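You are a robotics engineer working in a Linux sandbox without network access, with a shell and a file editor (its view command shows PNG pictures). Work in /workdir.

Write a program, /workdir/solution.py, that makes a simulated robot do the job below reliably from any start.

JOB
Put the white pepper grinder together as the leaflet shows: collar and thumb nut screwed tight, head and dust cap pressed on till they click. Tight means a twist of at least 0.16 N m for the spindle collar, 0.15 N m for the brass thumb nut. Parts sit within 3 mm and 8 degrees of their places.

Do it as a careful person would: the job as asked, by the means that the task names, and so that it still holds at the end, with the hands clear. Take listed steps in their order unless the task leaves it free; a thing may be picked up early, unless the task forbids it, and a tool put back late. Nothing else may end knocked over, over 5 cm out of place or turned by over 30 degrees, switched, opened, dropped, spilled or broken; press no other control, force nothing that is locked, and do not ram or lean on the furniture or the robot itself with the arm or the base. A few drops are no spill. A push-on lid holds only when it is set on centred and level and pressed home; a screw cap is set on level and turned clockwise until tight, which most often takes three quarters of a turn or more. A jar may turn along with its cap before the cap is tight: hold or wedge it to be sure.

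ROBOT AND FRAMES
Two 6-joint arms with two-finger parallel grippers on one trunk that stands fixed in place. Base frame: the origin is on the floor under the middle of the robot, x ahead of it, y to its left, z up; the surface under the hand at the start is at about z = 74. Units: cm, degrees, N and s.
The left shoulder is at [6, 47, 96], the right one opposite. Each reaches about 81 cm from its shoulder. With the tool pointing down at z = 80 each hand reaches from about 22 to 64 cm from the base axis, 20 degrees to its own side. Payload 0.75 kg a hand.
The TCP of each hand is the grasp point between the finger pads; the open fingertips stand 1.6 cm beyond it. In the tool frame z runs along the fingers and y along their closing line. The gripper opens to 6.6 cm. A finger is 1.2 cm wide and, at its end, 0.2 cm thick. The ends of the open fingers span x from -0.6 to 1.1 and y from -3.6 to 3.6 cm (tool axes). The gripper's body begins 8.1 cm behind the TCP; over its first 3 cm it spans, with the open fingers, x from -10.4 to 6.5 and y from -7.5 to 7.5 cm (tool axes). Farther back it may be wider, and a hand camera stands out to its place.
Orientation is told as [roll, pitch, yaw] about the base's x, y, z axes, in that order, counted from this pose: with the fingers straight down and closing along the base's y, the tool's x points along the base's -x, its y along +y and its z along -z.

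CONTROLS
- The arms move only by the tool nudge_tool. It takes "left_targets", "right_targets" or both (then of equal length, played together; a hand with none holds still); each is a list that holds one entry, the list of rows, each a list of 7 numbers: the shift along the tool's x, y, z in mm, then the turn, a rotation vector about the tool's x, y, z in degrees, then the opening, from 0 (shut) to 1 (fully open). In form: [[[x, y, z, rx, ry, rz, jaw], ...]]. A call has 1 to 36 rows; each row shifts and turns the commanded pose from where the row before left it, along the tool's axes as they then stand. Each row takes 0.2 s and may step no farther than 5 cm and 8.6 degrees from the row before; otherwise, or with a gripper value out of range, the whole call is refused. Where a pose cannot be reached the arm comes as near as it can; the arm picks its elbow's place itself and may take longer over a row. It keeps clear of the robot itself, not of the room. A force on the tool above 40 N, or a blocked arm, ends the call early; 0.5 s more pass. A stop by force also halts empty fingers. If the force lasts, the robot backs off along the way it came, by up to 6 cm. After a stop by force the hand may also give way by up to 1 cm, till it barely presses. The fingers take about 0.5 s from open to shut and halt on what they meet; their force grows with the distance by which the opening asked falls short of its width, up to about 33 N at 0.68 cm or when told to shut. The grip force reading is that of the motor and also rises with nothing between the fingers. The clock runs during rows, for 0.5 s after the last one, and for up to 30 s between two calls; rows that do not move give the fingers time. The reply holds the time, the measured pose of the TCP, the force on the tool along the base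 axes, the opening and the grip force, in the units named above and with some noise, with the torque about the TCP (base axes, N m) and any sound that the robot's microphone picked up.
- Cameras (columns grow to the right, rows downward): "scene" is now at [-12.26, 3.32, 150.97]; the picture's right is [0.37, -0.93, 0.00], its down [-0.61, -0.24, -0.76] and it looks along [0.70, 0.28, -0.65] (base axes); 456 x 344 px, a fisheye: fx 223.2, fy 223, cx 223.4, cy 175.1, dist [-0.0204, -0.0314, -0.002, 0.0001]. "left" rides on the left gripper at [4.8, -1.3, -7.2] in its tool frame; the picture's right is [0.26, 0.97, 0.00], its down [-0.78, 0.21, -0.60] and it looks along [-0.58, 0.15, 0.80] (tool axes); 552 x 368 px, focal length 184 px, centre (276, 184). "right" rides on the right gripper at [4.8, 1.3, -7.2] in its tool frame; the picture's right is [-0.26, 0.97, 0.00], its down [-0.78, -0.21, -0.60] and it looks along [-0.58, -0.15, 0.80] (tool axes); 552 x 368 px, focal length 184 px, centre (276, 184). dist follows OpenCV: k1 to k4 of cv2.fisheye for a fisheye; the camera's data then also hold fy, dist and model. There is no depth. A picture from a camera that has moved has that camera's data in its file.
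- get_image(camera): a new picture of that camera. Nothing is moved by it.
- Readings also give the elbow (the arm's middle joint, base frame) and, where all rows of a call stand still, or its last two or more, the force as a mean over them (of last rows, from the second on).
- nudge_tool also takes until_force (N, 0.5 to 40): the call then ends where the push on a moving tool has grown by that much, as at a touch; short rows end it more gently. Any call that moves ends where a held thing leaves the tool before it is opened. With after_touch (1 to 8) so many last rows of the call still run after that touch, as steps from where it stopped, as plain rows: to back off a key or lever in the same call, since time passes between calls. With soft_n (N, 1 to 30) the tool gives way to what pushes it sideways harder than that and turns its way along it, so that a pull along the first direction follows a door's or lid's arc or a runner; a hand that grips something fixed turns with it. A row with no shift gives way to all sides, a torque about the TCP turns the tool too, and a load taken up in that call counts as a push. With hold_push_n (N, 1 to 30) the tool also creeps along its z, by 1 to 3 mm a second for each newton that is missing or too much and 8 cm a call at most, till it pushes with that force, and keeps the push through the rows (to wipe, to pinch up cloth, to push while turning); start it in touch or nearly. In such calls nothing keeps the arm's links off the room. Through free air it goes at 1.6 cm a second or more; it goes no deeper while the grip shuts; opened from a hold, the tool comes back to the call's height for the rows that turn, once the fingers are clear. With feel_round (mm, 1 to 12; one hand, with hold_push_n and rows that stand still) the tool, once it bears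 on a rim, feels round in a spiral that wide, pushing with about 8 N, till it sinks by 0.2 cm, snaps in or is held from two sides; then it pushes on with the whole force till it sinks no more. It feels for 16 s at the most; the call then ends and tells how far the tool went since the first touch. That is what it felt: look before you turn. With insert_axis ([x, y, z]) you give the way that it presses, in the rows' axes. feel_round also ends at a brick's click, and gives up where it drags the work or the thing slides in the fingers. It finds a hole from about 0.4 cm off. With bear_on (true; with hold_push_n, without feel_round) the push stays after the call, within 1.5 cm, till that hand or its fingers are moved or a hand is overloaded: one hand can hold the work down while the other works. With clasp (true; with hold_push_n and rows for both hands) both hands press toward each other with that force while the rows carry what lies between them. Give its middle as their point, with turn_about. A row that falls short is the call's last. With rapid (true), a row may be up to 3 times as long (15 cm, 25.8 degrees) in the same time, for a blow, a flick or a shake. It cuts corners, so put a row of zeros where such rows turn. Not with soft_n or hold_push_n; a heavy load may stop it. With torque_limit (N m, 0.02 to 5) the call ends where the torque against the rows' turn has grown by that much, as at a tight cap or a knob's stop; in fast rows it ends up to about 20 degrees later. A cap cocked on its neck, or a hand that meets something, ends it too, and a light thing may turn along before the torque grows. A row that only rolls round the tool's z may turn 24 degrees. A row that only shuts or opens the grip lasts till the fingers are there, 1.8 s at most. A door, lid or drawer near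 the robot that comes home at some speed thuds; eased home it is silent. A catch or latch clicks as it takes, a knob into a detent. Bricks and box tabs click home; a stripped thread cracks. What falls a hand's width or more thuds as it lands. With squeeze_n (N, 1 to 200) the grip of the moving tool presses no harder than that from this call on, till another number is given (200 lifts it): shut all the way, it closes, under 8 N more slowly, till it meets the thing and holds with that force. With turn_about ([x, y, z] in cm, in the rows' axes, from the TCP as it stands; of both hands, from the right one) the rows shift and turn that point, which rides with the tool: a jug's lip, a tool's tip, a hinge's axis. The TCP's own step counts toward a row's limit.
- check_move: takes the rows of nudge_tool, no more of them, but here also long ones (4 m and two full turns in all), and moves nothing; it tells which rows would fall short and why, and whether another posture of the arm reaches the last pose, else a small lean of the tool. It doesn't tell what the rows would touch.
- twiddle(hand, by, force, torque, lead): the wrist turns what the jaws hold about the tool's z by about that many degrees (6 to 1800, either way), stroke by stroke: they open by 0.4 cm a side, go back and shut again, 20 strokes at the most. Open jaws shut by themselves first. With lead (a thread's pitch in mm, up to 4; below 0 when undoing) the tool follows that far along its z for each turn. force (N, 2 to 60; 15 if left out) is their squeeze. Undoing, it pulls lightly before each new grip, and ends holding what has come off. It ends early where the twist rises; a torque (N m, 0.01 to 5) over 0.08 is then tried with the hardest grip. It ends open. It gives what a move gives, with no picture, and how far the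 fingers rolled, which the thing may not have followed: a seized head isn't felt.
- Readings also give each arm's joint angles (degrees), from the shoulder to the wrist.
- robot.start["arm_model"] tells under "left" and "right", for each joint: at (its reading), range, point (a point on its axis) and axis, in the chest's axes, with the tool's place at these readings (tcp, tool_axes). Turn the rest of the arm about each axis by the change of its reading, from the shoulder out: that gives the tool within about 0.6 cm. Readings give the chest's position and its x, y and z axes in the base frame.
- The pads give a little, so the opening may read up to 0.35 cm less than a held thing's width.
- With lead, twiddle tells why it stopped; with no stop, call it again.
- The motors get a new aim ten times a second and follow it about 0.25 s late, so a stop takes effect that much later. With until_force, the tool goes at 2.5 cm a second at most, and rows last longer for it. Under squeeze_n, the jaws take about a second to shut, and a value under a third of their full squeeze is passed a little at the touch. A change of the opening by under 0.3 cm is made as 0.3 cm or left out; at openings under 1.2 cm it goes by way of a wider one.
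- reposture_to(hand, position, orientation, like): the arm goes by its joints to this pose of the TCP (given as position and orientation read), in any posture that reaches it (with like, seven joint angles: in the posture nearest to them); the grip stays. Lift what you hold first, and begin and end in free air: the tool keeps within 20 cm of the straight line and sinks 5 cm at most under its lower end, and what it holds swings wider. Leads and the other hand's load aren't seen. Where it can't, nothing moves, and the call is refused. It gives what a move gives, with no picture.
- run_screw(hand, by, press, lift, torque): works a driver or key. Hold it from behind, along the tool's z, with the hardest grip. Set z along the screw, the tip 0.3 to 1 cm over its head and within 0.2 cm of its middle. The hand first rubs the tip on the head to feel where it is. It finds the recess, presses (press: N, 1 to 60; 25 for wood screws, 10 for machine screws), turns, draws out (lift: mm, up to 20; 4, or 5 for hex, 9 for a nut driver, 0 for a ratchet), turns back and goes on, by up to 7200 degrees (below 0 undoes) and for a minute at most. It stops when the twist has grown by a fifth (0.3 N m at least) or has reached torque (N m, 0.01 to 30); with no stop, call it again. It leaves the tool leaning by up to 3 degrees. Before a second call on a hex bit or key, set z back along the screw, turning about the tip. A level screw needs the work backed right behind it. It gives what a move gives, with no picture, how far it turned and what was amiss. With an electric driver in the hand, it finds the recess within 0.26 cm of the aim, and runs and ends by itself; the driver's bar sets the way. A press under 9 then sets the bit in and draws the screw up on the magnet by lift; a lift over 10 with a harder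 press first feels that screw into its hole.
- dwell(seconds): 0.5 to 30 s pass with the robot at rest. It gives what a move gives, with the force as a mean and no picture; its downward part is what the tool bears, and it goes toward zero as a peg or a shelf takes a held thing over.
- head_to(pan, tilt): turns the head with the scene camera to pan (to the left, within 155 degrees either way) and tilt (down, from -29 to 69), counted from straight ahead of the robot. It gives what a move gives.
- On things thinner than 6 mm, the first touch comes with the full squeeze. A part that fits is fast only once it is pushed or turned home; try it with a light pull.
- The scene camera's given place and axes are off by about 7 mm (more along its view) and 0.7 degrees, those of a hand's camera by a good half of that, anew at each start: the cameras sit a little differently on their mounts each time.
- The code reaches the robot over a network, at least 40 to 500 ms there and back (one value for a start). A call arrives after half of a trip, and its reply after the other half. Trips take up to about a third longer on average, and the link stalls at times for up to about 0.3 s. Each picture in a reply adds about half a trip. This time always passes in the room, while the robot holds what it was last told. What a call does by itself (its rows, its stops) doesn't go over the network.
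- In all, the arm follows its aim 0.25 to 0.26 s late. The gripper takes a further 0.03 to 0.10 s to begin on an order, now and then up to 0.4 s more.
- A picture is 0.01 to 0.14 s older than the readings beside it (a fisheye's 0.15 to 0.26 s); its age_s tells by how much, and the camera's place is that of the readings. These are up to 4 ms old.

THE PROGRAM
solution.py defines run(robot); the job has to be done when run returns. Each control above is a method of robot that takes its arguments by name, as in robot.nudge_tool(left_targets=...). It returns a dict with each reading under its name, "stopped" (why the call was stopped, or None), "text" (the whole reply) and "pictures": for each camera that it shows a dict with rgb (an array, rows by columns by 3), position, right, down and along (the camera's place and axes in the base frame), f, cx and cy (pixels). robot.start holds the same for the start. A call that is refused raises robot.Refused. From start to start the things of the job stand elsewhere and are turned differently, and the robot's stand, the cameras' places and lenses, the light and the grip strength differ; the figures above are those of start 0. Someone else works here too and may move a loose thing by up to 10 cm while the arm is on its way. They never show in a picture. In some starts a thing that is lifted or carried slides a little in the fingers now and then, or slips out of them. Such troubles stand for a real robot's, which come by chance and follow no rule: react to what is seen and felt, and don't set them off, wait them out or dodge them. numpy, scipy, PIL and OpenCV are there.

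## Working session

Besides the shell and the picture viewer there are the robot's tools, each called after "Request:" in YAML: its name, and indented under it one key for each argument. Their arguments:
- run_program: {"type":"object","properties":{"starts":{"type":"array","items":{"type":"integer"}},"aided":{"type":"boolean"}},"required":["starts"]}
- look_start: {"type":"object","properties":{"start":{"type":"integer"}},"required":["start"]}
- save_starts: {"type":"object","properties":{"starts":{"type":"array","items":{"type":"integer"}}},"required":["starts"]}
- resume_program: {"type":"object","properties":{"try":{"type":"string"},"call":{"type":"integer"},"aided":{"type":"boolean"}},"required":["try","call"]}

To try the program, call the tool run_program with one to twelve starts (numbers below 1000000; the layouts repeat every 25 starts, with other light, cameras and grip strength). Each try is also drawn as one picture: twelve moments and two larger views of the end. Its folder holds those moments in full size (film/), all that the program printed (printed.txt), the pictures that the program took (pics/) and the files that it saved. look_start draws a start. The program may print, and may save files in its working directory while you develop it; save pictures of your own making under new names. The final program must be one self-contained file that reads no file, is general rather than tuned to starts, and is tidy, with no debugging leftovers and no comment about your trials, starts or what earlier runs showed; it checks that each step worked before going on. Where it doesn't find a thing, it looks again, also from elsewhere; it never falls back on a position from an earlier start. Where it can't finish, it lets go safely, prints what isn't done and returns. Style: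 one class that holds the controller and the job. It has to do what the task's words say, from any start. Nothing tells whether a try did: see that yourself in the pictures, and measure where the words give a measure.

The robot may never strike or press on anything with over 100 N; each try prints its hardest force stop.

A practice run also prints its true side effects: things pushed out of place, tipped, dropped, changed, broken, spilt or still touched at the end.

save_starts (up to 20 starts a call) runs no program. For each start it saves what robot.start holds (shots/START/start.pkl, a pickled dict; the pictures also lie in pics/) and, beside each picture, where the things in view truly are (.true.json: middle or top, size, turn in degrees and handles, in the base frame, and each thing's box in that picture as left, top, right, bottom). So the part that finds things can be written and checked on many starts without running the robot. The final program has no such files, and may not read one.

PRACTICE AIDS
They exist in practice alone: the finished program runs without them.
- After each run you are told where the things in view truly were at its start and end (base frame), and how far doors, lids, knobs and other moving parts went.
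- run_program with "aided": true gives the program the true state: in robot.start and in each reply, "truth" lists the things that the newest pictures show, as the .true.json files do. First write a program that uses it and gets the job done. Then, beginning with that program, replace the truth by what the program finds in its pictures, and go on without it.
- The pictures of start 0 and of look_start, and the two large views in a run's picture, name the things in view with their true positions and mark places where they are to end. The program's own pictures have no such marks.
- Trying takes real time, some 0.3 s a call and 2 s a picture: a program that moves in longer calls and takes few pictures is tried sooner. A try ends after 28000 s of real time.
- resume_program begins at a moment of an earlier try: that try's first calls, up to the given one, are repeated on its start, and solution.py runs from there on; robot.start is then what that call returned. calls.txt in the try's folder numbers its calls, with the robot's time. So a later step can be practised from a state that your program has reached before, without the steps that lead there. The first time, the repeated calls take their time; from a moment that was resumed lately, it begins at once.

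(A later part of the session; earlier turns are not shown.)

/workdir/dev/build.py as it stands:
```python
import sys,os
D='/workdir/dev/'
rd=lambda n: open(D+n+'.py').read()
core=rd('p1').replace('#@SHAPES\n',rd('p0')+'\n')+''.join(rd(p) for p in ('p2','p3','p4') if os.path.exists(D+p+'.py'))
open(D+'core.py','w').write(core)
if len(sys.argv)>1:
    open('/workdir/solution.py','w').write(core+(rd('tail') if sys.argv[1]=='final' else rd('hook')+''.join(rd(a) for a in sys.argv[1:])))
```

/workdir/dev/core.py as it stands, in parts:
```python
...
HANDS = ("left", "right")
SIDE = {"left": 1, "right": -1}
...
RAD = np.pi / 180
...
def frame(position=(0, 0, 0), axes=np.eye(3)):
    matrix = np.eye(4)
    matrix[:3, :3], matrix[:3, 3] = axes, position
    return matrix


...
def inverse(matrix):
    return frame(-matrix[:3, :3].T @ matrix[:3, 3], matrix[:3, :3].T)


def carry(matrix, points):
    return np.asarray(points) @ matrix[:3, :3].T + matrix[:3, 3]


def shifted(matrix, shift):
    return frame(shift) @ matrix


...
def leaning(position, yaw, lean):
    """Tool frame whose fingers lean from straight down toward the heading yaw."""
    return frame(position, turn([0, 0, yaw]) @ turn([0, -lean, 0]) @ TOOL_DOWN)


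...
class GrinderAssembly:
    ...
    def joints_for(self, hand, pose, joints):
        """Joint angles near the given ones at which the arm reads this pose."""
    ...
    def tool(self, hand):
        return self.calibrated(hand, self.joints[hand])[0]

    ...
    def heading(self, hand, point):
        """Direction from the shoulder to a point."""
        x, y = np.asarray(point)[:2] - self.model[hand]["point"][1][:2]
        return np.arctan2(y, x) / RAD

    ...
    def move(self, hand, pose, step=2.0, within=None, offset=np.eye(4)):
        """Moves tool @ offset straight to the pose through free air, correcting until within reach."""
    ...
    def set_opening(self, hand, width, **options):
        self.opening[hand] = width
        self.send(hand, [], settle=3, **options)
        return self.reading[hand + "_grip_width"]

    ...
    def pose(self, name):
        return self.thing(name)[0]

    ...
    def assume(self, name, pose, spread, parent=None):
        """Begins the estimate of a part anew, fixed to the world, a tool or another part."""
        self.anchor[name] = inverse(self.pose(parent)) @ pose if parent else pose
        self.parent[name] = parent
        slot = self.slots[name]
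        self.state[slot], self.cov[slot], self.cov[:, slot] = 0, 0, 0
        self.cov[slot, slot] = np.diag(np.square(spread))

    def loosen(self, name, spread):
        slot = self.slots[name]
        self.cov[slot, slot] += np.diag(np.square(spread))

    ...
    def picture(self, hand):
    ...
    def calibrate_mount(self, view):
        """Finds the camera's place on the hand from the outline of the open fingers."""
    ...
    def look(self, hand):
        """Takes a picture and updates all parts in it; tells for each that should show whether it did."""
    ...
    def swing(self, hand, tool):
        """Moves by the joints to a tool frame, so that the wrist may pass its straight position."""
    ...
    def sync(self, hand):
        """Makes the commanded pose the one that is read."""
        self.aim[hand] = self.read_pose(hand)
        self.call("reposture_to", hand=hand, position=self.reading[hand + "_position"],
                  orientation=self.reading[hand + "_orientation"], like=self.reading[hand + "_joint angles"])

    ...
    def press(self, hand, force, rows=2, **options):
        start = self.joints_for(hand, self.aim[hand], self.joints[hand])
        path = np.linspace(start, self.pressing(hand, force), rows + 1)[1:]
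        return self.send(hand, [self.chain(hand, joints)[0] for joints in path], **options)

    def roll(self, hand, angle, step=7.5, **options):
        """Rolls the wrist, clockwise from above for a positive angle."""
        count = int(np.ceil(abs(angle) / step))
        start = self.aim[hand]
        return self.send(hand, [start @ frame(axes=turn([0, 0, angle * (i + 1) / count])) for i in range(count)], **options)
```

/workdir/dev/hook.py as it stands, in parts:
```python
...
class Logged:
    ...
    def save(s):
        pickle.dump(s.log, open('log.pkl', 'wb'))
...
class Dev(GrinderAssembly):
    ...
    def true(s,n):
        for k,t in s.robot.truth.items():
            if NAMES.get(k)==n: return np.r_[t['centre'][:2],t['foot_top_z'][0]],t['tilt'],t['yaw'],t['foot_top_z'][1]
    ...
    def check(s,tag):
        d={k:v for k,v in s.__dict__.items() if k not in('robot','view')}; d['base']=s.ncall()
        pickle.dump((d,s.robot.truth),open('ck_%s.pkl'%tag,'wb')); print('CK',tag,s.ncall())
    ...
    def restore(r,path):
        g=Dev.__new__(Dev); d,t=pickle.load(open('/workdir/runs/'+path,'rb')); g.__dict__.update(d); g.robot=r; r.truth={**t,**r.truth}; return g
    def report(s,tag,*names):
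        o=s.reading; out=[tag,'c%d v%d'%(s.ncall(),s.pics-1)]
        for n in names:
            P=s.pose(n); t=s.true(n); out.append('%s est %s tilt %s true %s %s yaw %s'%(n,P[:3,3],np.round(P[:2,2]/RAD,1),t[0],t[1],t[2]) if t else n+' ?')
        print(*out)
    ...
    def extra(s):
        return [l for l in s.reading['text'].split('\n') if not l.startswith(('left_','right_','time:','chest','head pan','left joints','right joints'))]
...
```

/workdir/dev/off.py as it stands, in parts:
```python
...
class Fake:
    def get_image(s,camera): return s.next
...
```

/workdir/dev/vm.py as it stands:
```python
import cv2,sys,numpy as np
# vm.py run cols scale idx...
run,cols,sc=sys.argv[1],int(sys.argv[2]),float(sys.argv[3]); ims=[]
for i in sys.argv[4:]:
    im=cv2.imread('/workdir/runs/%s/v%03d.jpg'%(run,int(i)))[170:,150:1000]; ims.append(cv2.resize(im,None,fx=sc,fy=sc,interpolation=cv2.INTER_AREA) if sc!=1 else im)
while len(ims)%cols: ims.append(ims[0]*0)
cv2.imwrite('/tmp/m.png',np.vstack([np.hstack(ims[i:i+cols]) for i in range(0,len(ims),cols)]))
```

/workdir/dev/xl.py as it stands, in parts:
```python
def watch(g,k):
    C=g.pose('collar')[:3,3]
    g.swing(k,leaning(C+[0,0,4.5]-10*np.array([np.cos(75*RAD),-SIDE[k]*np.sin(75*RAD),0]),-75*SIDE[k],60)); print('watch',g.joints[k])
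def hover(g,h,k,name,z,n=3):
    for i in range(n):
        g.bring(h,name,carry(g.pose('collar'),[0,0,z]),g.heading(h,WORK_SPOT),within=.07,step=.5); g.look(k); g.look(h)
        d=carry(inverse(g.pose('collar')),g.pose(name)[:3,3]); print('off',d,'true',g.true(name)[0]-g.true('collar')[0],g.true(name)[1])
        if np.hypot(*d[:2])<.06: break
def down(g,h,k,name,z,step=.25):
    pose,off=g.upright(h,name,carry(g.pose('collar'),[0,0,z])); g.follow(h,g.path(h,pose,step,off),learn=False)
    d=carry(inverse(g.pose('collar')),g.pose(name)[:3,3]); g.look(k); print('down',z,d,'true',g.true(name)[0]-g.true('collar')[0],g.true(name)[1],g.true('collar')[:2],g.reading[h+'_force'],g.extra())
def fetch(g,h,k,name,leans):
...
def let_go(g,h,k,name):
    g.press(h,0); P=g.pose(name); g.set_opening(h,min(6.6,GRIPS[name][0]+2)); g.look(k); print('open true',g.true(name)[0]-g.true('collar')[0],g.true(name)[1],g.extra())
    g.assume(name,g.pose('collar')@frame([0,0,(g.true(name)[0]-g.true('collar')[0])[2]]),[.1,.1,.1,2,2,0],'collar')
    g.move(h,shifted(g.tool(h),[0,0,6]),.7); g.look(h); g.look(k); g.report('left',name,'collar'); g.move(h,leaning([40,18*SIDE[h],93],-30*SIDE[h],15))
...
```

```bash
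cd /workdir && cat > dev/x12.py <<'E'
def run(robot):
    r = Logged(robot); g = Dev.restore(r,'021_start1/ck_nuton.pkl'); h='right'; k='left'
    try:
        g.press(h,0); g.set_opening(h,4.0); g.assume('nut',g.pose('collar')@frame([0,0,6.3]),[.1,.1,.2,2,2,0],'collar'); g.look(h); g.report('open','nut','collar')
        for stroke in range(9):
            N=g.pose('nut')[:3,3]
            g.move(h,leaning(N+[0,0,1.6+.3],40,0)@frame([-.1,0,0]),.4,within=.1); g.press(h,0); g.look(h)
            w=g.set_opening(h,0); g.press(h,3)
            for i in range(4):
                st=g.roll(h,35,step=5); o=g.reading; r.get_image(camera=h); c=g.true('nut'); j=g.true('collar')
                lag=g.joints[h][5]-g.joints_for(h,g.aim[h],g.joints[h])[5]
                print('J6 %.0f lag %.2f'%(g.joints[h][5],lag),'T',o[h+'_torque'][2],o[k+'_torque'][2],o[h+'_grip_width'],'n',c[0]-j[0],*c[1:3],'c',*j[1:3],st,g.extra())
                if o[h+'_torque'][2]>.35: g.check('nuttight'); return
            g.press(h,0); g.set_opening(h,4.0); g.loosen('nut',[0,0,.2,0,0,0]); g.look(h); g.report('s','nut'); g.check('s%d'%stroke)
    finally: r.save()
E
python dev/build.py xl x12
```

```text
(no output)
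```

Request:
resume_program:
  try: "021_start1"
  call: 447
  aided: true

```text
start 1: the program ran to its end; ended at 896 s after 168 calls; force stops 0; side effects: grinder jar is still touched; picture: runs/022_start1/film.png
truly, at the start (base frame, cm): white pepper jar middle [52.8, 5.3, 78.8], turned -92.0 degrees; coil spring middle [52.2, 25.5, 74.9], turned 89.0 degrees; cone burr middle [60.2, 25.3, 75.2], turned 89.0 degrees; ring burr middle [60.0, 16.8, 75.5], turned 89.0 degrees; spindle collar middle [52.0, 17.0, 77.7], turned 89.0 degrees; grinder head middle [51.5, -21.2, 76.2], turned 89.0 degrees; brass thumb nut middle [55.4, -29.8, 75.1], turned 89.0 degrees; dust cap middle [60.0, -21.4, 75.9], turned 89.0 degrees; purple tray middle [55.5, -25.3, 74.7], turned -91.0 degrees
truly, at the end (base frame, cm): white pepper jar middle [32.5, 0.5, 78.8], turned -114.0 degrees; cone burr middle [32.6, 0.5, 87.2], turned 60.0 degrees; ring burr middle [32.5, 0.4, 86.2], turned 56.0 degrees; spindle collar middle [32.5, 0.5, 85.7], turned -142.0 degrees; grinder head middle [32.5, 0.5, 86.1], turned 117.0 degrees; brass thumb nut middle [32.5, 0.5, 89.0], turned -34.0 degrees; dust cap middle [60.0, -21.4, 75.9], turned 89.0 degrees; teal tray middle [56.1, 20.9, 74.7], turned -91.0 degrees; purple tray middle [55.5, -25.3, 74.7], turned -91.0 degrees
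2 88.48] tilt [-0.3  0.9] true [32.6  0.5 88.5] 0 yaw 58.0
CK s2 505
J6 52 lag -0.79 T 0.05 -0.03 2.18 n [0.  0.  6.2] 0 26.0 c 0 -141.0 None []
J6 87 lag -0.54 T 0.09 -0.03 2.18 n [0.  0.  6.2] 0 -9.0 c 0 -141.0 None []
J6 122 lag -0.64 T 0.07 0.0 2.18 n [0.  0.  6.2] 0 -43.0 c 0 -141.0 None []
J6 157 lag -0.56 T 0.05 0.0 2.18 n [0.  0.  6.2] 0 -78.0 c 0 -141.0 None []
s c523 v142 nut est [32.59  0.52 88.45] tilt [-0.3  0.9] true [32.6  0.5 88.5] 0 yaw -78.0
CK s3 523
J6 52 lag -0.46 T 0.06 -0.02 2.18 n [0.  0.  6.2] 0 -109.0 c 0 -141.0 None []
J6 87 lag -0.53 T 0.04 -0.01 2.18 n [0.  0.  6.2] 0 -144.0 c 0 -141.0 None []
J6 122 lag -0.70 T 0.02 -0.01 2.18 n [0.  0.  6.1] 0 -178.0 c 0 -141.0 None []
J6 157 lag -0.86 T 0.06 0.02 2.18 n [0.  0.  6.1] 0 147.0 c 0 -141.0 None []
s c542 v144 nut est [32.59  0.52 88.43] tilt [-0.3  0.9] true [32.6  0.5 88.4] 0 yaw 147.0
CK s4 542
J6 53 lag -0.47 T 0.06 -0.04 2.18 n [0.  0.  6.1] 0 116.0 c 0 -141.0 None []
J6 88 lag -0.44 T 0.04 -0.03 2.18 n [0.  0.  6.1] 0 81.0 c 0 -141.0 None []
J6 123 lag -0.40 T 0.08 -0.03 2.18 n [0.  0.  6.1] 0 46.0 c 0 -141.0 None []
J6 158 lag -0.43 T 0.06 -0.02 2.18 n [0.  0.  6.1] 0 11.0 c 0 -141.0 None []
s c559 v146 nut est [32.59  0.52 88.4 ] tilt [-0.4  0.9] true [32.6  0.5 88.4] 0 yaw 11.0
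CK s5 559
J6 52 lag -0.75 T 0.09 0.04 2.18 n [0.  0.  6.1] 0 -19.0 c 0 -141.0 None []
J6 88 lag -0.30 T 0.05 0.06 2.18 n [0.  0.  6.1] 0 -54.0 c 0 -141.0 None []
J6 122 lag -0.71 T 0.03 -0.03 2.18 n [0.  0.  6.1] 0 -88.0 c 0 -141.0 None []
J6 158 lag -0.59 T 0.05 0.01 2.18 n [0.  0.  6.1] 0 -123.0 c 0 -141.0 None []
s c577 v148 nut est [32.59  0.52 88.36] tilt [-0.4  0.9] true [32.6  0.5 88.4] 0 yaw -123.0
CK s6 577
J6 53 lag -0.59 T 0.05 0.01 2.18 n [0.  0.  6.1] 0 -154.0 c 0 -141.0 None []
J6 88 lag -0.55 T 0.05 0.01 2.18 n [0. 0. 6.] 0 171.0 c 0 -141.0 None []
J6 123 lag -0.57 T 0.04 0.05 2.18 n [0. 0. 6.] 0 137.0 c 0 -141.0 None []
J6 158 lag -0.63 T 0.07 0.0 2.18 n [0. 0. 6.] 0 102.0 c 0 -141.0 None []
s c596 v150 nut est [32.59  0.52 88.32] tilt [-0.4  0.9] true [32.6  0.5 88.3] 0 yaw 102.0
CK s7 596
J6 52 lag -0.78 T 0.06 -0.05 2.17 n [0. 0. 6.] 0 70.0 c 0 -142.0 None []
J6 88 lag -0.57 T 0.11 0.02 2.17 n [-0.1 -0.1  6. ] 0 35.0 c 0 -142.0 None []
J6 123 lag -0.57 T 0.08 0.05 2.17 n [0. 0. 6.] 0 1.0 c 0 -142.0 None []
J6 158 lag -0.48 T 0.06 0.09 2.17 n [0. 0. 6.] 0 -34.0 c 1 -142.0 None []
s c615 v152 nut est [32.59  0.52 88.28] tilt [-0.4  0.9] true [32.5  0.5 88.3] 0 yaw -34.0
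CK s8 615
```

```bash
cd /workdir && cat runs/022_start1/printed.txt
```

```text
open c450 v134 nut est [32.55  0.51 88.6 ] tilt [0.1 0.2] true [32.6  0.4 88.6] 0 yaw 108.0 collar est [32.56  0.43 82.33] tilt [0.2 0.3] true [32.6  0.4 82.3] 0 yaw -141.0
J6 52 lag -0.86 T 0.06 -0.01 2.17 n [0.  0.  6.3] 0 73.0 c 0 -141.0 None []
J6 87 lag -0.60 T 0.03 -0.06 2.17 n [0.  0.  6.3] 0 38.0 c 0 -141.0 None []
J6 122 lag -0.68 T 0.05 -0.02 2.17 n [0.  0.  6.3] 0 3.0 c 0 -141.0 None []
J6 158 lag -0.35 T 0.05 -0.03 2.17 n [0.  0.  6.3] 0 -32.0 c 0 -141.0 None []
s c469 v136 nut est [32.58  0.51 88.57] tilt [-0.2  0.7] true [32.6  0.5 88.6] 0 yaw -32.0
CK s0 469
J6 52 lag -0.89 T 0.03 0.0 2.18 n [0.  0.  6.3] 0 -62.0 c 0 -141.0 None []
J6 87 lag -0.63 T 0.02 -0.02 2.18 n [0.  0.  6.3] 0 -97.0 c 0 -141.0 None []
J6 122 lag -0.62 T 0.08 0.0 2.18 n [0.  0.1 6.3] 0 -132.0 c 0 -141.0 None []
J6 157 lag -0.70 T 0.06 -0.01 2.18 n [0.1 0.  6.2] 1 -167.0 c 0 -141.0 None []
s c488 v138 nut est [32.58  0.52 88.53] tilt [-0.3  0.8] true [32.6  0.5 88.6] 0 yaw -167.0
CK s1 488
J6 52 lag -0.81 T 0.08 -0.01 2.17 n [0.  0.  6.2] 0 162.0 c 0 -141.0 None []
J6 87 lag -0.51 T 0.04 -0.04 2.17 n [0.  0.1 6.2] 0 127.0 c 0 -141.0 None []
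J6 122 lag -0.77 T 0.11 -0.03 2.17 n [0.  0.  6.2] 0 93.0 c 0 -141.0 None []
J6 157 lag -0.65 T 0.09 -0.04 2.17 n [0.  0.  6.2] 1 58.0 c 0 -141.0 None []
s c505 v140 nut est [32.59  0.52 88.48] tilt [-0.3  0.9] true [32.6  0.5 88.5] 0 yaw 58.0
CK s2 505
J6 52 lag -0.79 T 0.05 -0.03 2.18 n [0.  0.  6.2] 0 26.0 c 0 -141.0 None []
J6 87 lag -0.54 T 0.09 -0.03 2.18 n [0.  0.  6.2] 0 -9.0 c 0 -141.0 None []
J6 122 lag -0.64 T 0.07 0.0 2.18 n [0.  0.  6.2] 0 -43.0 c 0 -141.0 None []
J6 157 lag -0.56 T 0.05 0.0 2.18 n [0.  0.  6.2] 0 -78.0 c 0 -141.0 None []
s c523 v142 nut est [32.59  0.52 88.45] tilt [-0.3  0.9] true [32.6  0.5 88.5] 0 yaw -78.0
CK s3 523
J6 52 lag -0.46 T 0.06 -0.02 2.18 n [0.  0.  6.2] 0 -109.0 c 0 -141.0 None []
J6 87 lag -0.53 T 0.04 -0.01 2.18 n [0.  0.  6.2] 0 -144.0 c 0 -141.0 None []
J6 122 lag -0.70 T 0.02 -0.01 2.18 n [0.  0.  6.1] 0 -178.0 c 0 -141.0 None []
J6 157 lag -0.86 T 0.06 0.02 2.18 n [0.  0.  6.1] 0 147.0 c 0 -141.0 None []
s c542 v144 nut est [32.59  0.52 88.43] tilt [-0.3  0.9] true [32.6  0.5 88.4] 0 yaw 147.0
CK s4 542
J6 53 lag -0.47 T 0.06 -0.04 2.18 n [0.  0.  6.1] 0 116.0 c 0 -141.0 None []
J6 88 lag -0.44 T 0.04 -0.03 2.18 n [0.  0.  6.1] 0 81.0 c 0 -141.0 None []
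J6 123 lag -0.40 T 0.08 -0.03 2.18 n [0.  0.  6.1] 0 46.0 c 0 -141.0 None []
J6 158 lag -0.43 T 0.06 -0.02 2.18 n [0.  0.  6.1] 0 11.0 c 0 -141.0 None []
s c559 v146 nut est [32.59  0.52 88.4 ] tilt [-0.4  0.9] true [32.6  0.5 88.4] 0 yaw 11.0
CK s5 559
J6 52 lag -0.75 T 0.09 0.04 2.18 n [0.  0.  6.1] 0 -19.0 c 0 -141.0 None []
J6 88 lag -0.30 T 0.05 0.06 2.18 n [0.  0.  6.1] 0 -54.0 c 0 -141.0 None []
J6 122 lag -0.71 T 0.03 -0.03 2.18 n [0.  0.  6.1] 0 -88.0 c 0 -141.0 None []
J6 158 lag -0.59 T 0.05 0.01 2.18 n [0.  0.  6.1] 0 -123.0 c 0 -141.0 None []
s c577 v148 nut est [32.59  0.52 88.36] tilt [-0.4  0.9] true [32.6  0.5 88.4] 0 yaw -123.0
CK s6 577
J6 53 lag -0.59 T 0.05 0.01 2.18 n [0.  0.  6.1] 0 -154.0 c 0 -141.0 None []
J6 88 lag -0.55 T 0.05 0.01 2.18 n [0. 0. 6.] 0 171.0 c 0 -141.0 None []
J6 123 lag -0.57 T 0.04 0.05 2.18 n [0. 0. 6.] 0 137.0 c 0 -141.0 None []
J6 158 lag -0.63 T 0.07 0.0 2.18 n [0. 0. 6.] 0 102.0 c 0 -141.0 None []
s c596 v150 nut est [32.59  0.52 88.32] tilt [-0.4  0.9] true [32.6  0.5 88.3] 0 yaw 102.0
CK s7 596
J6 52 lag -0.78 T 0.06 -0.05 2.17 n [0. 0. 6.] 0 70.0 c 0 -142.0 None []
J6 88 lag -0.57 T 0.11 0.02 2.17 n [-0.1 -0.1  6. ] 0 35.0 c 0 -142.0 None []
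J6 123 lag -0.57 T 0.08 0.05 2.17 n [0. 0. 6.] 0 1.0 c 0 -142.0 None []
J6 158 lag -0.48 T 0.06 0.09 2.17 n [0. 0. 6.] 0 -34.0 c 1 -142.0 None []
s c615 v152 nut est [32.59  0.52 88.28] tilt [-0.4  0.9] true [32.5  0.5 88.3] 0 yaw -34.0
CK s8 615
```

```bash
cd /workdir && ls runs | tail -3 && ls runs/022_start1 | head -20
cat > dev/x12.py <<'E'
def run(robot):
    r = Logged(robot); g = Dev.restore(r,'022_start1/ck_s8.pkl'); h='right'; k='left'
    try:
        for stroke in range(9,22):
            N=g.pose('nut')[:3,3]
            g.move(h,leaning(N+[0,0,1.6+.3],40,0)@frame([-.1,0,0]),.4,within=.1); g.press(h,0)
            w=g.set_opening(h,0); g.press(h,3)
            for i in range(7):
                st=g.roll(h,20,step=5); o=g.reading
                if i==6 or o[h+'_torque'][2]>.13:
                    r.get_image(camera=h); c=g.true('nut'); j=g.true('collar')
                    lag=g.joints[h][5]-g.joints_for(h,g.aim[h],g.joints[h])[5]
                    print('J6 %.0f lag %.2f'%(g.joints[h][5],lag),'T',o[h+'_torque'][2],o[k+'_torque'][2],o[h+'_grip_width'],'n',c[0]-j[0],*c[1:3],'c',*j[1:3],st,g.extra())
                if o[h+'_torque'][2]>.35: g.check('nuttight'); return
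            g.press(h,0); g.set_opening(h,4.0); g.loosen('nut',[0,0,.2,0,0,0]); g.look(h); g.check('s%d'%stroke)
    finally: r.save()
E
python dev/build.py xl x12
```

```text
020_start1
021_start1
022_start1
calls.txt
ck_s0.pkl
ck_s1.pkl
ck_s2.pkl
ck_s3.pkl
ck_s4.pkl
ck_s5.pkl
ck_s6.pkl
ck_s7.pkl
ck_s8.pkl
film
film.png
log.pkl
pics
printed.txt
solution.py
v134.jpg
v135.jpg
v136.jpg
v137.jpg
```

Request:
resume_program:
  try: "022_start1"
  call: 615
  aided: true

```text
start 1: the program ran to its end; ended at 1119 s after 130 calls; force stops 0; side effects: grinder jar is still touched; grinder nut is still touched; picture: runs/023_start1/film.png
truly, at the start (base frame, cm): white pepper jar middle [52.8, 5.3, 78.8], turned -92.0 degrees; coil spring middle [52.2, 25.5, 74.9], turned 89.0 degrees; cone burr middle [60.2, 25.3, 75.2], turned 89.0 degrees; ring burr middle [60.0, 16.8, 75.5], turned 89.0 degrees; spindle collar middle [52.0, 17.0, 77.7], turned 89.0 degrees; grinder head middle [51.5, -21.2, 76.2], turned 89.0 degrees; brass thumb nut middle [55.4, -29.8, 75.1], turned 89.0 degrees; dust cap middle [60.0, -21.4, 75.9], turned 89.0 degrees; purple tray middle [55.5, -25.3, 74.7], turned -91.0 degrees
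truly, at the end (base frame, cm): white pepper jar middle [32.6, 0.5, 78.8], turned -115.0 degrees; cone burr middle [32.6, 0.6, 87.2], turned 58.0 degrees; ring burr middle [32.6, 0.5, 86.2], turned 55.0 degrees; spindle collar middle [32.6, 0.5, 85.7], turned -143.0 degrees; grinder head middle [32.6, 0.5, 86.1], turned 116.0 degrees; brass thumb nut middle [32.6, 0.5, 88.8], turned 75.0 degrees; dust cap middle [60.0, -21.4, 75.9], turned 89.0 degrees; teal tray middle [56.1, 20.9, 74.7], turned -91.0 degrees; purple tray middle [55.5, -25.3, 74.7], turned -91.0 degrees
J6 157 lag -0.69 T 0.07 -0.06 2.18 n [0. 0. 6.] 0 -167.0 c 0 -142.0 None []
CK s9 633
J6 157 lag -0.55 T 0.04 -0.05 2.18 n [0.  0.  5.9] 0 57.0 c 0 -142.0 None []
CK s10 649
J6 157 lag -0.69 T 0.08 -0.03 2.18 n [0.  0.  5.9] 0 -78.0 c 0 -142.0 None []
CK s11 667
J6 157 lag -0.85 T 0.07 0.02 2.18 n [0.  0.  5.8] 0 148.0 c 0 -142.0 None []
CK s12 685
J6 158 lag -0.79 T 0.07 -0.01 2.18 n [0.  0.  5.8] 0 11.0 c 0 -142.0 None []
CK s13 703
J6 157 lag -0.79 T 0.03 -0.02 2.18 n [0.  0.  5.8] 0 -124.0 c 0 -142.0 None []
CK s14 720
J6 157 lag -1.22 T 0.12 -0.03 2.18 n [0.  0.  5.7] 0 104.0 c 0 -143.0 None []
CK s15 736
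J6 36 lag -1.75 T 0.28 -0.15 2.18 n [0.  0.  5.7] 0 91.0 c 0 -143.0 None []
J6 56 lag -2.14 T 0.43 -0.25 2.21 n [0.  0.  5.7] 0 75.0 c 0 -143.0 None []
CK nuttight 745
```

```bash
cd /workdir
cat > dev/x13.py <<'E'
def run(robot):
    r = Logged(robot); g = Dev.restore(r,'023_start1/ck_nuttight.pkl'); h='right'; k='left'
    try:
        for i in range(8):
            st=g.roll(h,4,step=4); o=g.reading; r.get_image(camera=h); c=g.true('nut'); j=g.true('collar')
            lag=g.joints[h][5]-g.joints_for(h,g.aim[h],g.joints[h])[5]
            print('J6 %.0f lag %.2f'%(g.joints[h][5],lag),'T',o[h+'_torque'][2],o[k+'_torque'][2],o[h+'_grip_width'],'n',c[0][2]-j[0][2],c[2],j[2],st,g.extra())
        g.press(h,0); g.set_opening(h,4.4); g.move(h,shifted(g.tool(h),[0,0,2.5]),.5); g.look(h); g.swing(h,leaning([40,18*SIDE[h],93],-30*SIDE[h],15))
        g.press(k,0); g.set_opening(k,6.6); g.loosen('collar',[.2,.2,0,.3,.3,0])
        g.move(k,shifted(g.tool(k)@frame([0,0,-7]),[0,0,1.5]),.7); g.look(k); watch(g,k); g.look(k); g.check('nut')
        fetch(g,h,k,'cap',(20,25,15,30)); hover(g,h,k,'cap',7.6)
        for z in (6.0,5.2,4.8): down(g,h,k,'cap',z)
        g.check('capon')
        for F in (4,8,12,16,20,24,28,32):
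            st=g.press(h,F); ex=g.extra(); o=g.reading; g.look(k)
            print('F',F,o[h+'_force'],'est',carry(inverse(g.pose('collar')),g.pose('cap')[:3,3]),'true',g.true('cap')[0]-g.true('collar')[0],g.true('cap')[1],g.true('collar')[:2],st,ex)
            if ex: break
        g.loosen('collar',[.2,.2,0,.3,.3,0]); let_go(g,h,k,'cap')
    finally: r.save()
E
python dev/build.py xl x13
```

```text
(no output)
```

Request:
resume_program:
  try: "023_start1"
  call: 745
  aided: true

```text
start 1: the program ran to its end; ended at 1224 s after 76 calls; force stops 0; side effects: none; picture: runs/024_start1/film.png
truly, at the start (base frame, cm): white pepper jar middle [52.8, 5.3, 78.8], turned -92.0 degrees; coil spring middle [52.2, 25.5, 74.9], turned 89.0 degrees; cone burr middle [60.2, 25.3, 75.2], turned 89.0 degrees; ring burr middle [60.0, 16.8, 75.5], turned 89.0 degrees; spindle collar middle [52.0, 17.0, 77.7], turned 89.0 degrees; grinder head middle [51.5, -21.2, 76.2], turned 89.0 degrees; brass thumb nut middle [55.4, -29.8, 75.1], turned 89.0 degrees; dust cap middle [60.0, -21.4, 75.9], turned 89.0 degrees; purple tray middle [55.5, -25.3, 74.7], turned -91.0 degrees
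truly, at the end (base frame, cm): white pepper jar middle [32.7, 1.1, 78.8], turned -130.0 degrees; spindle collar middle [32.7, 1.1, 85.7], turned -158.0 degrees; grinder head middle [32.7, 1.1, 86.1], turned 101.0 degrees; dust cap middle [32.7, 1.1, 88.5], turned 123.0 degrees; purple tray middle [55.5, -25.3, 74.7], turned -91.0 degrees; teal tray middle [56.1, 20.9, 74.7], turned -91.0 degrees
J6 60 lag -1.95 T 0.43 -0.25 2.26 n 5.700000000000003 75.0 -143.0 None []
J6 64 lag -2.02 T 0.34 -0.25 2.27 n 5.700000000000003 74.0 -143.0 None []
J6 68 lag -1.81 T 0.32 -0.18 2.3 n 5.700000000000003 74.0 -143.0 None []
J6 73 lag -0.77 T 0.13 -0.13 1.34 n 5.700000000000003 74.0 -143.0 None []
J6 77 lag -0.00 T -0.04 0.06 0.0 n 5.799999999999997 73.0 -144.0 stopped in row 2 (right hand): the held thing left the tool; the commanded pose is now the measured one ['stopped in row 2 (right hand): the held thing left the tool; the commanded pose is now the measured one']
J6 81 lag -0.37 T 0.02 0.09 0.0 n 5.799999999999997 73.0 -144.0 None []
J6 85 lag -0.50 T 0.03 0.07 0.0 n 5.799999999999997 73.0 -144.0 None []
J6 89 lag -0.51 T 0.06 0.05 0.0 n 5.799999999999997 73.0 -144.0 None []
watch [ 42.74  13.73 138.13 -43.11 -40.11  22.52]
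CK nut 772
cap 25.375440431783264 20 5.04
lift c786 v166 cap est [ 59.86 -21.39  76.92] tilt [-0.1  0.2] true [ 59.9 -21.4  76.9] 0 yaw 89.0
over c792 v169 cap est [32.91  1.07 91.15] tilt [-0.9  0.2] true [32.9  1.1 91.2] 0 yaw 123.0 collar est [32.81  1.18 82.34] tilt [0.4 0.1] true [32.8  1.2 82.3] 0 yaw -158.0
off [ 0.09 -0.11  7.79] true [ 0.2 -0.1  7.9] 0
off [-0.04 -0.04  7.67] true [0.1 0.  7.8] 1
down 6.0 [ 0.1  -0.07  5.82] true [ 0.2 -0.1  5.9] 1 (array([32.8,  1.2, 82.3]), 0) [-0.8, 0.1, 4.1] []
down 5.2 [0.04 0.   5.21] true [0.1 0.  5.4] 1 (array([32.8,  1.2, 82.3]), 0) [1.6, 1.5, 4.9] []
down 4.8 [-0.06 -0.03  4.67] true [0.  0.  4.8] 1 (array([32.8,  1.2, 82.3]), 0) [3.3, 2.9, 4.8] []
CK capon 810
F 4 [4.4, 7.1, 11.6] est [-0.05 -0.02  4.59] true [0.  0.  4.7] 1 (array([32.8,  1.2, 82.3]), 0) None []
F 8 [5.3, 7.3, 16.2] est [-0.09 -0.1   4.49] true [0.  0.  4.6] 0 (array([32.7,  1.1, 82.3]), 0) None ['heard: snap']
open true [0.  0.  4.7] 0 []
left c820 v181 cap est [32.73  1.09 86.85] tilt [0.1 2.6] true [32.7  1.1 87. ] 0 yaw 123.0 collar est [32.69  1.08 82.35] tilt [0.4 0.3] true [32.7  1.1 82.3] 0 yaw -158.0
```

```bash
cd /workdir && cat runs/024_start1/printed.txt
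```

```text
J6 60 lag -1.95 T 0.43 -0.25 2.26 n 5.700000000000003 75.0 -143.0 None []
J6 64 lag -2.02 T 0.34 -0.25 2.27 n 5.700000000000003 74.0 -143.0 None []
J6 68 lag -1.81 T 0.32 -0.18 2.3 n 5.700000000000003 74.0 -143.0 None []
J6 73 lag -0.77 T 0.13 -0.13 1.34 n 5.700000000000003 74.0 -143.0 None []
J6 77 lag -0.00 T -0.04 0.06 0.0 n 5.799999999999997 73.0 -144.0 stopped in row 2 (right hand): the held thing left the tool; the commanded pose is now the measured one ['stopped in row 2 (right hand): the held thing left the tool; the commanded pose is now the measured one']
J6 81 lag -0.37 T 0.02 0.09 0.0 n 5.799999999999997 73.0 -144.0 None []
J6 85 lag -0.50 T 0.03 0.07 0.0 n 5.799999999999997 73.0 -144.0 None []
J6 89 lag -0.51 T 0.06 0.05 0.0 n 5.799999999999997 73.0 -144.0 None []
watch [ 42.74  13.73 138.13 -43.11 -40.11  22.52]
CK nut 772
cap 25.375440431783264 20 5.04
lift c786 v166 cap est [ 59.86 -21.39  76.92] tilt [-0.1  0.2] true [ 59.9 -21.4  76.9] 0 yaw 89.0
over c792 v169 cap est [32.91  1.07 91.15] tilt [-0.9  0.2] true [32.9  1.1 91.2] 0 yaw 123.0 collar est [32.81  1.18 82.34] tilt [0.4 0.1] true [32.8  1.2 82.3] 0 yaw -158.0
off [ 0.09 -0.11  7.79] true [ 0.2 -0.1  7.9] 0
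off [-0.04 -0.04  7.67] true [0.1 0.  7.8] 1
down 6.0 [ 0.1  -0.07  5.82] true [ 0.2 -0.1  5.9] 1 (array([32.8,  1.2, 82.3]), 0) [-0.8, 0.1, 4.1] []
down 5.2 [0.04 0.   5.21] true [0.1 0.  5.4] 1 (array([32.8,  1.2, 82.3]), 0) [1.6, 1.5, 4.9] []
down 4.8 [-0.06 -0.03  4.67] true [0.  0.  4.8] 1 (array([32.8,  1.2, 82.3]), 0) [3.3, 2.9, 4.8] []
CK capon 810
F 4 [4.4, 7.1, 11.6] est [-0.05 -0.02  4.59] true [0.  0.  4.7] 1 (array([32.8,  1.2, 82.3]), 0) None []
F 8 [5.3, 7.3, 16.2] est [-0.09 -0.1   4.49] true [0.  0.  4.6] 0 (array([32.7,  1.1, 82.3]), 0) None ['heard: snap']
open true [0.  0.  4.7] 0 []
left c820 v181 cap est [32.73  1.09 86.85] tilt [0.1 2.6] true [32.7  1.1 87. ] 0 yaw 123.0 collar est [32.69  1.08 82.35] tilt [0.4 0.3] true [32.7  1.1 82.3] 0 yaw -158.0
```

View /workdir/runs/024_start1/film.png

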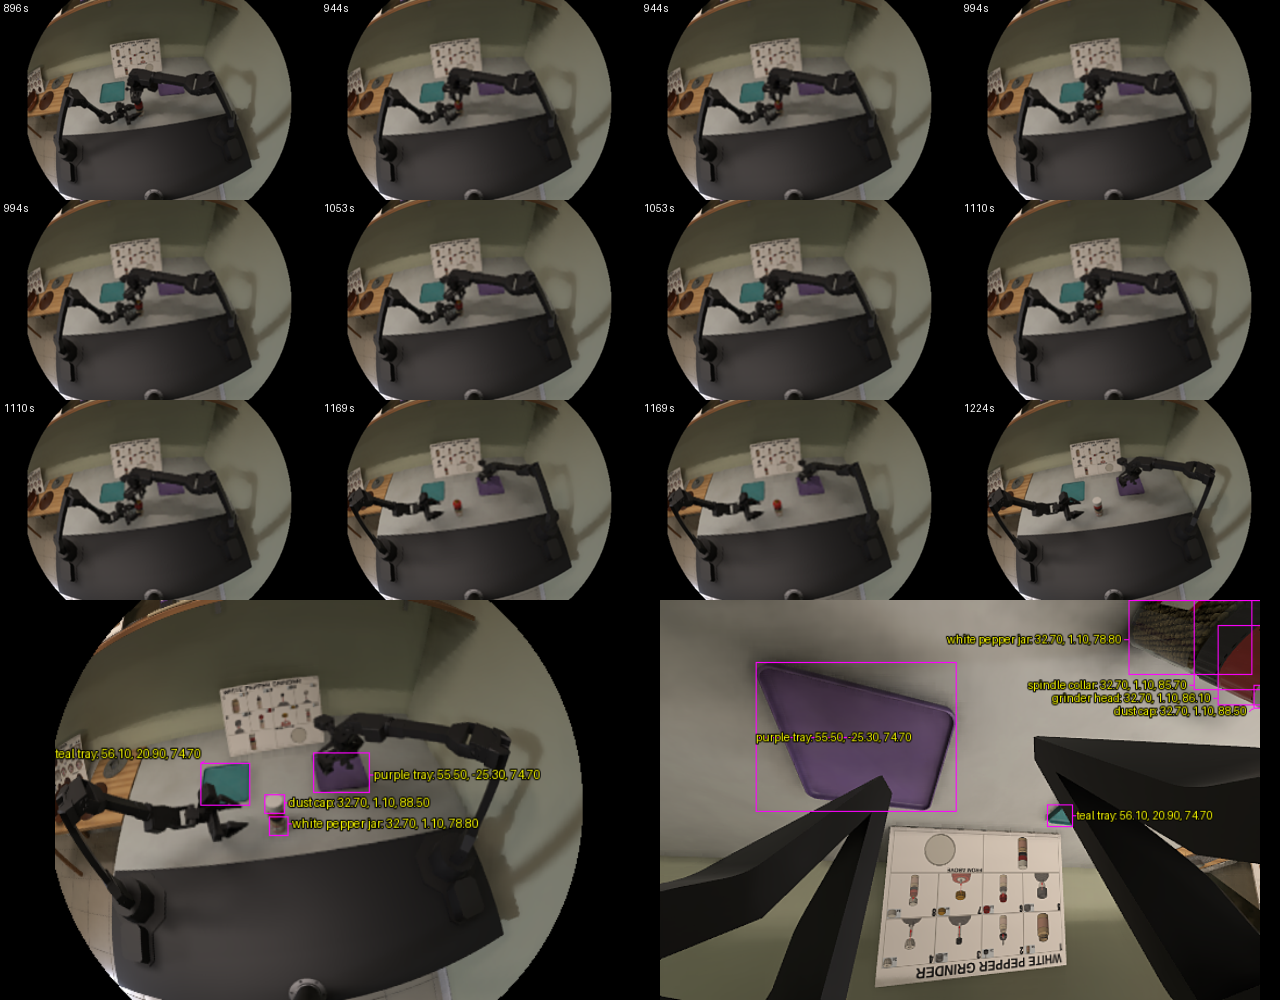

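```bash
cd /workdir
python dev/vm.py 024_start1 2 0.8 160 171 178 181
```

```text
(no output)
```

View /tmp/m.png

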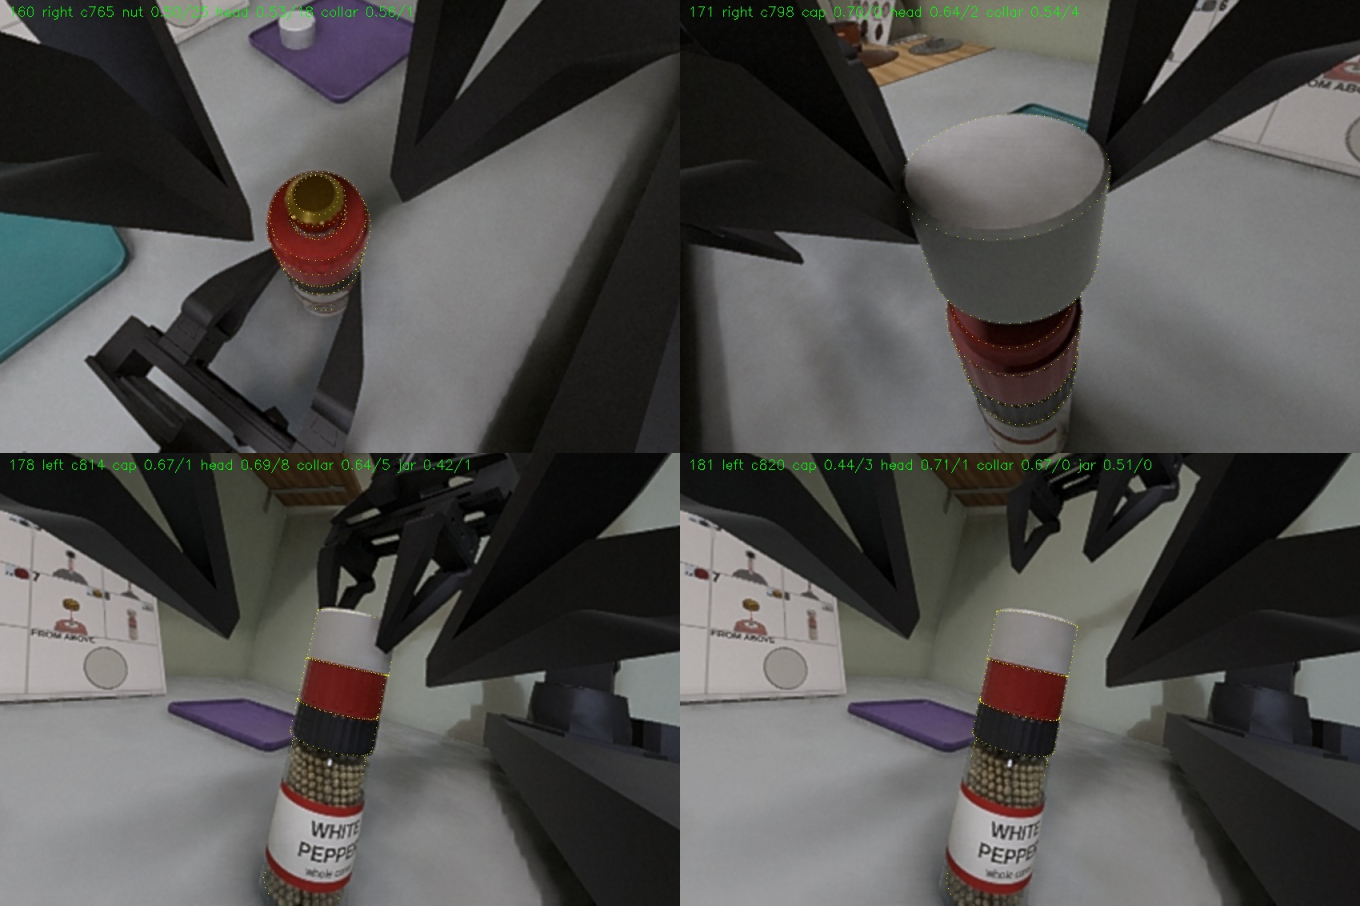

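```bash
cd /workdir && cat > dev/x14.py <<'E'
def run(robot):
    r = Logged(robot); g = Dev(r)
    try:
        for h in HANDS: g.sync(h)
        for h in HANDS: g.swing(h,leaning([47,24*SIDE[h],94],0,20))
        r.get_image(camera='scene')
        for h in HANDS:
            g.calibrate_mount(g.picture(h))
            for p in ((55,22),(55,4),(62,34),(40,20)):
                P=np.array([p[0],p[1]*SIDE[h],93.]); hd=g.heading(h,P)
                g.swing(h,shifted(leaning(P,hd,10),-9*np.array([np.cos(hd*RAD),np.sin(hd*RAD),0]))); g.picture(h)
            g.swing(h,leaning([40,18*SIDE[h],93],-30*SIDE[h],15))
        g.set_opening('left',0); print(g.reading['left_grip_force'])
    finally: r.save()
E
python dev/build.py x14
```

```text
(no output)
```

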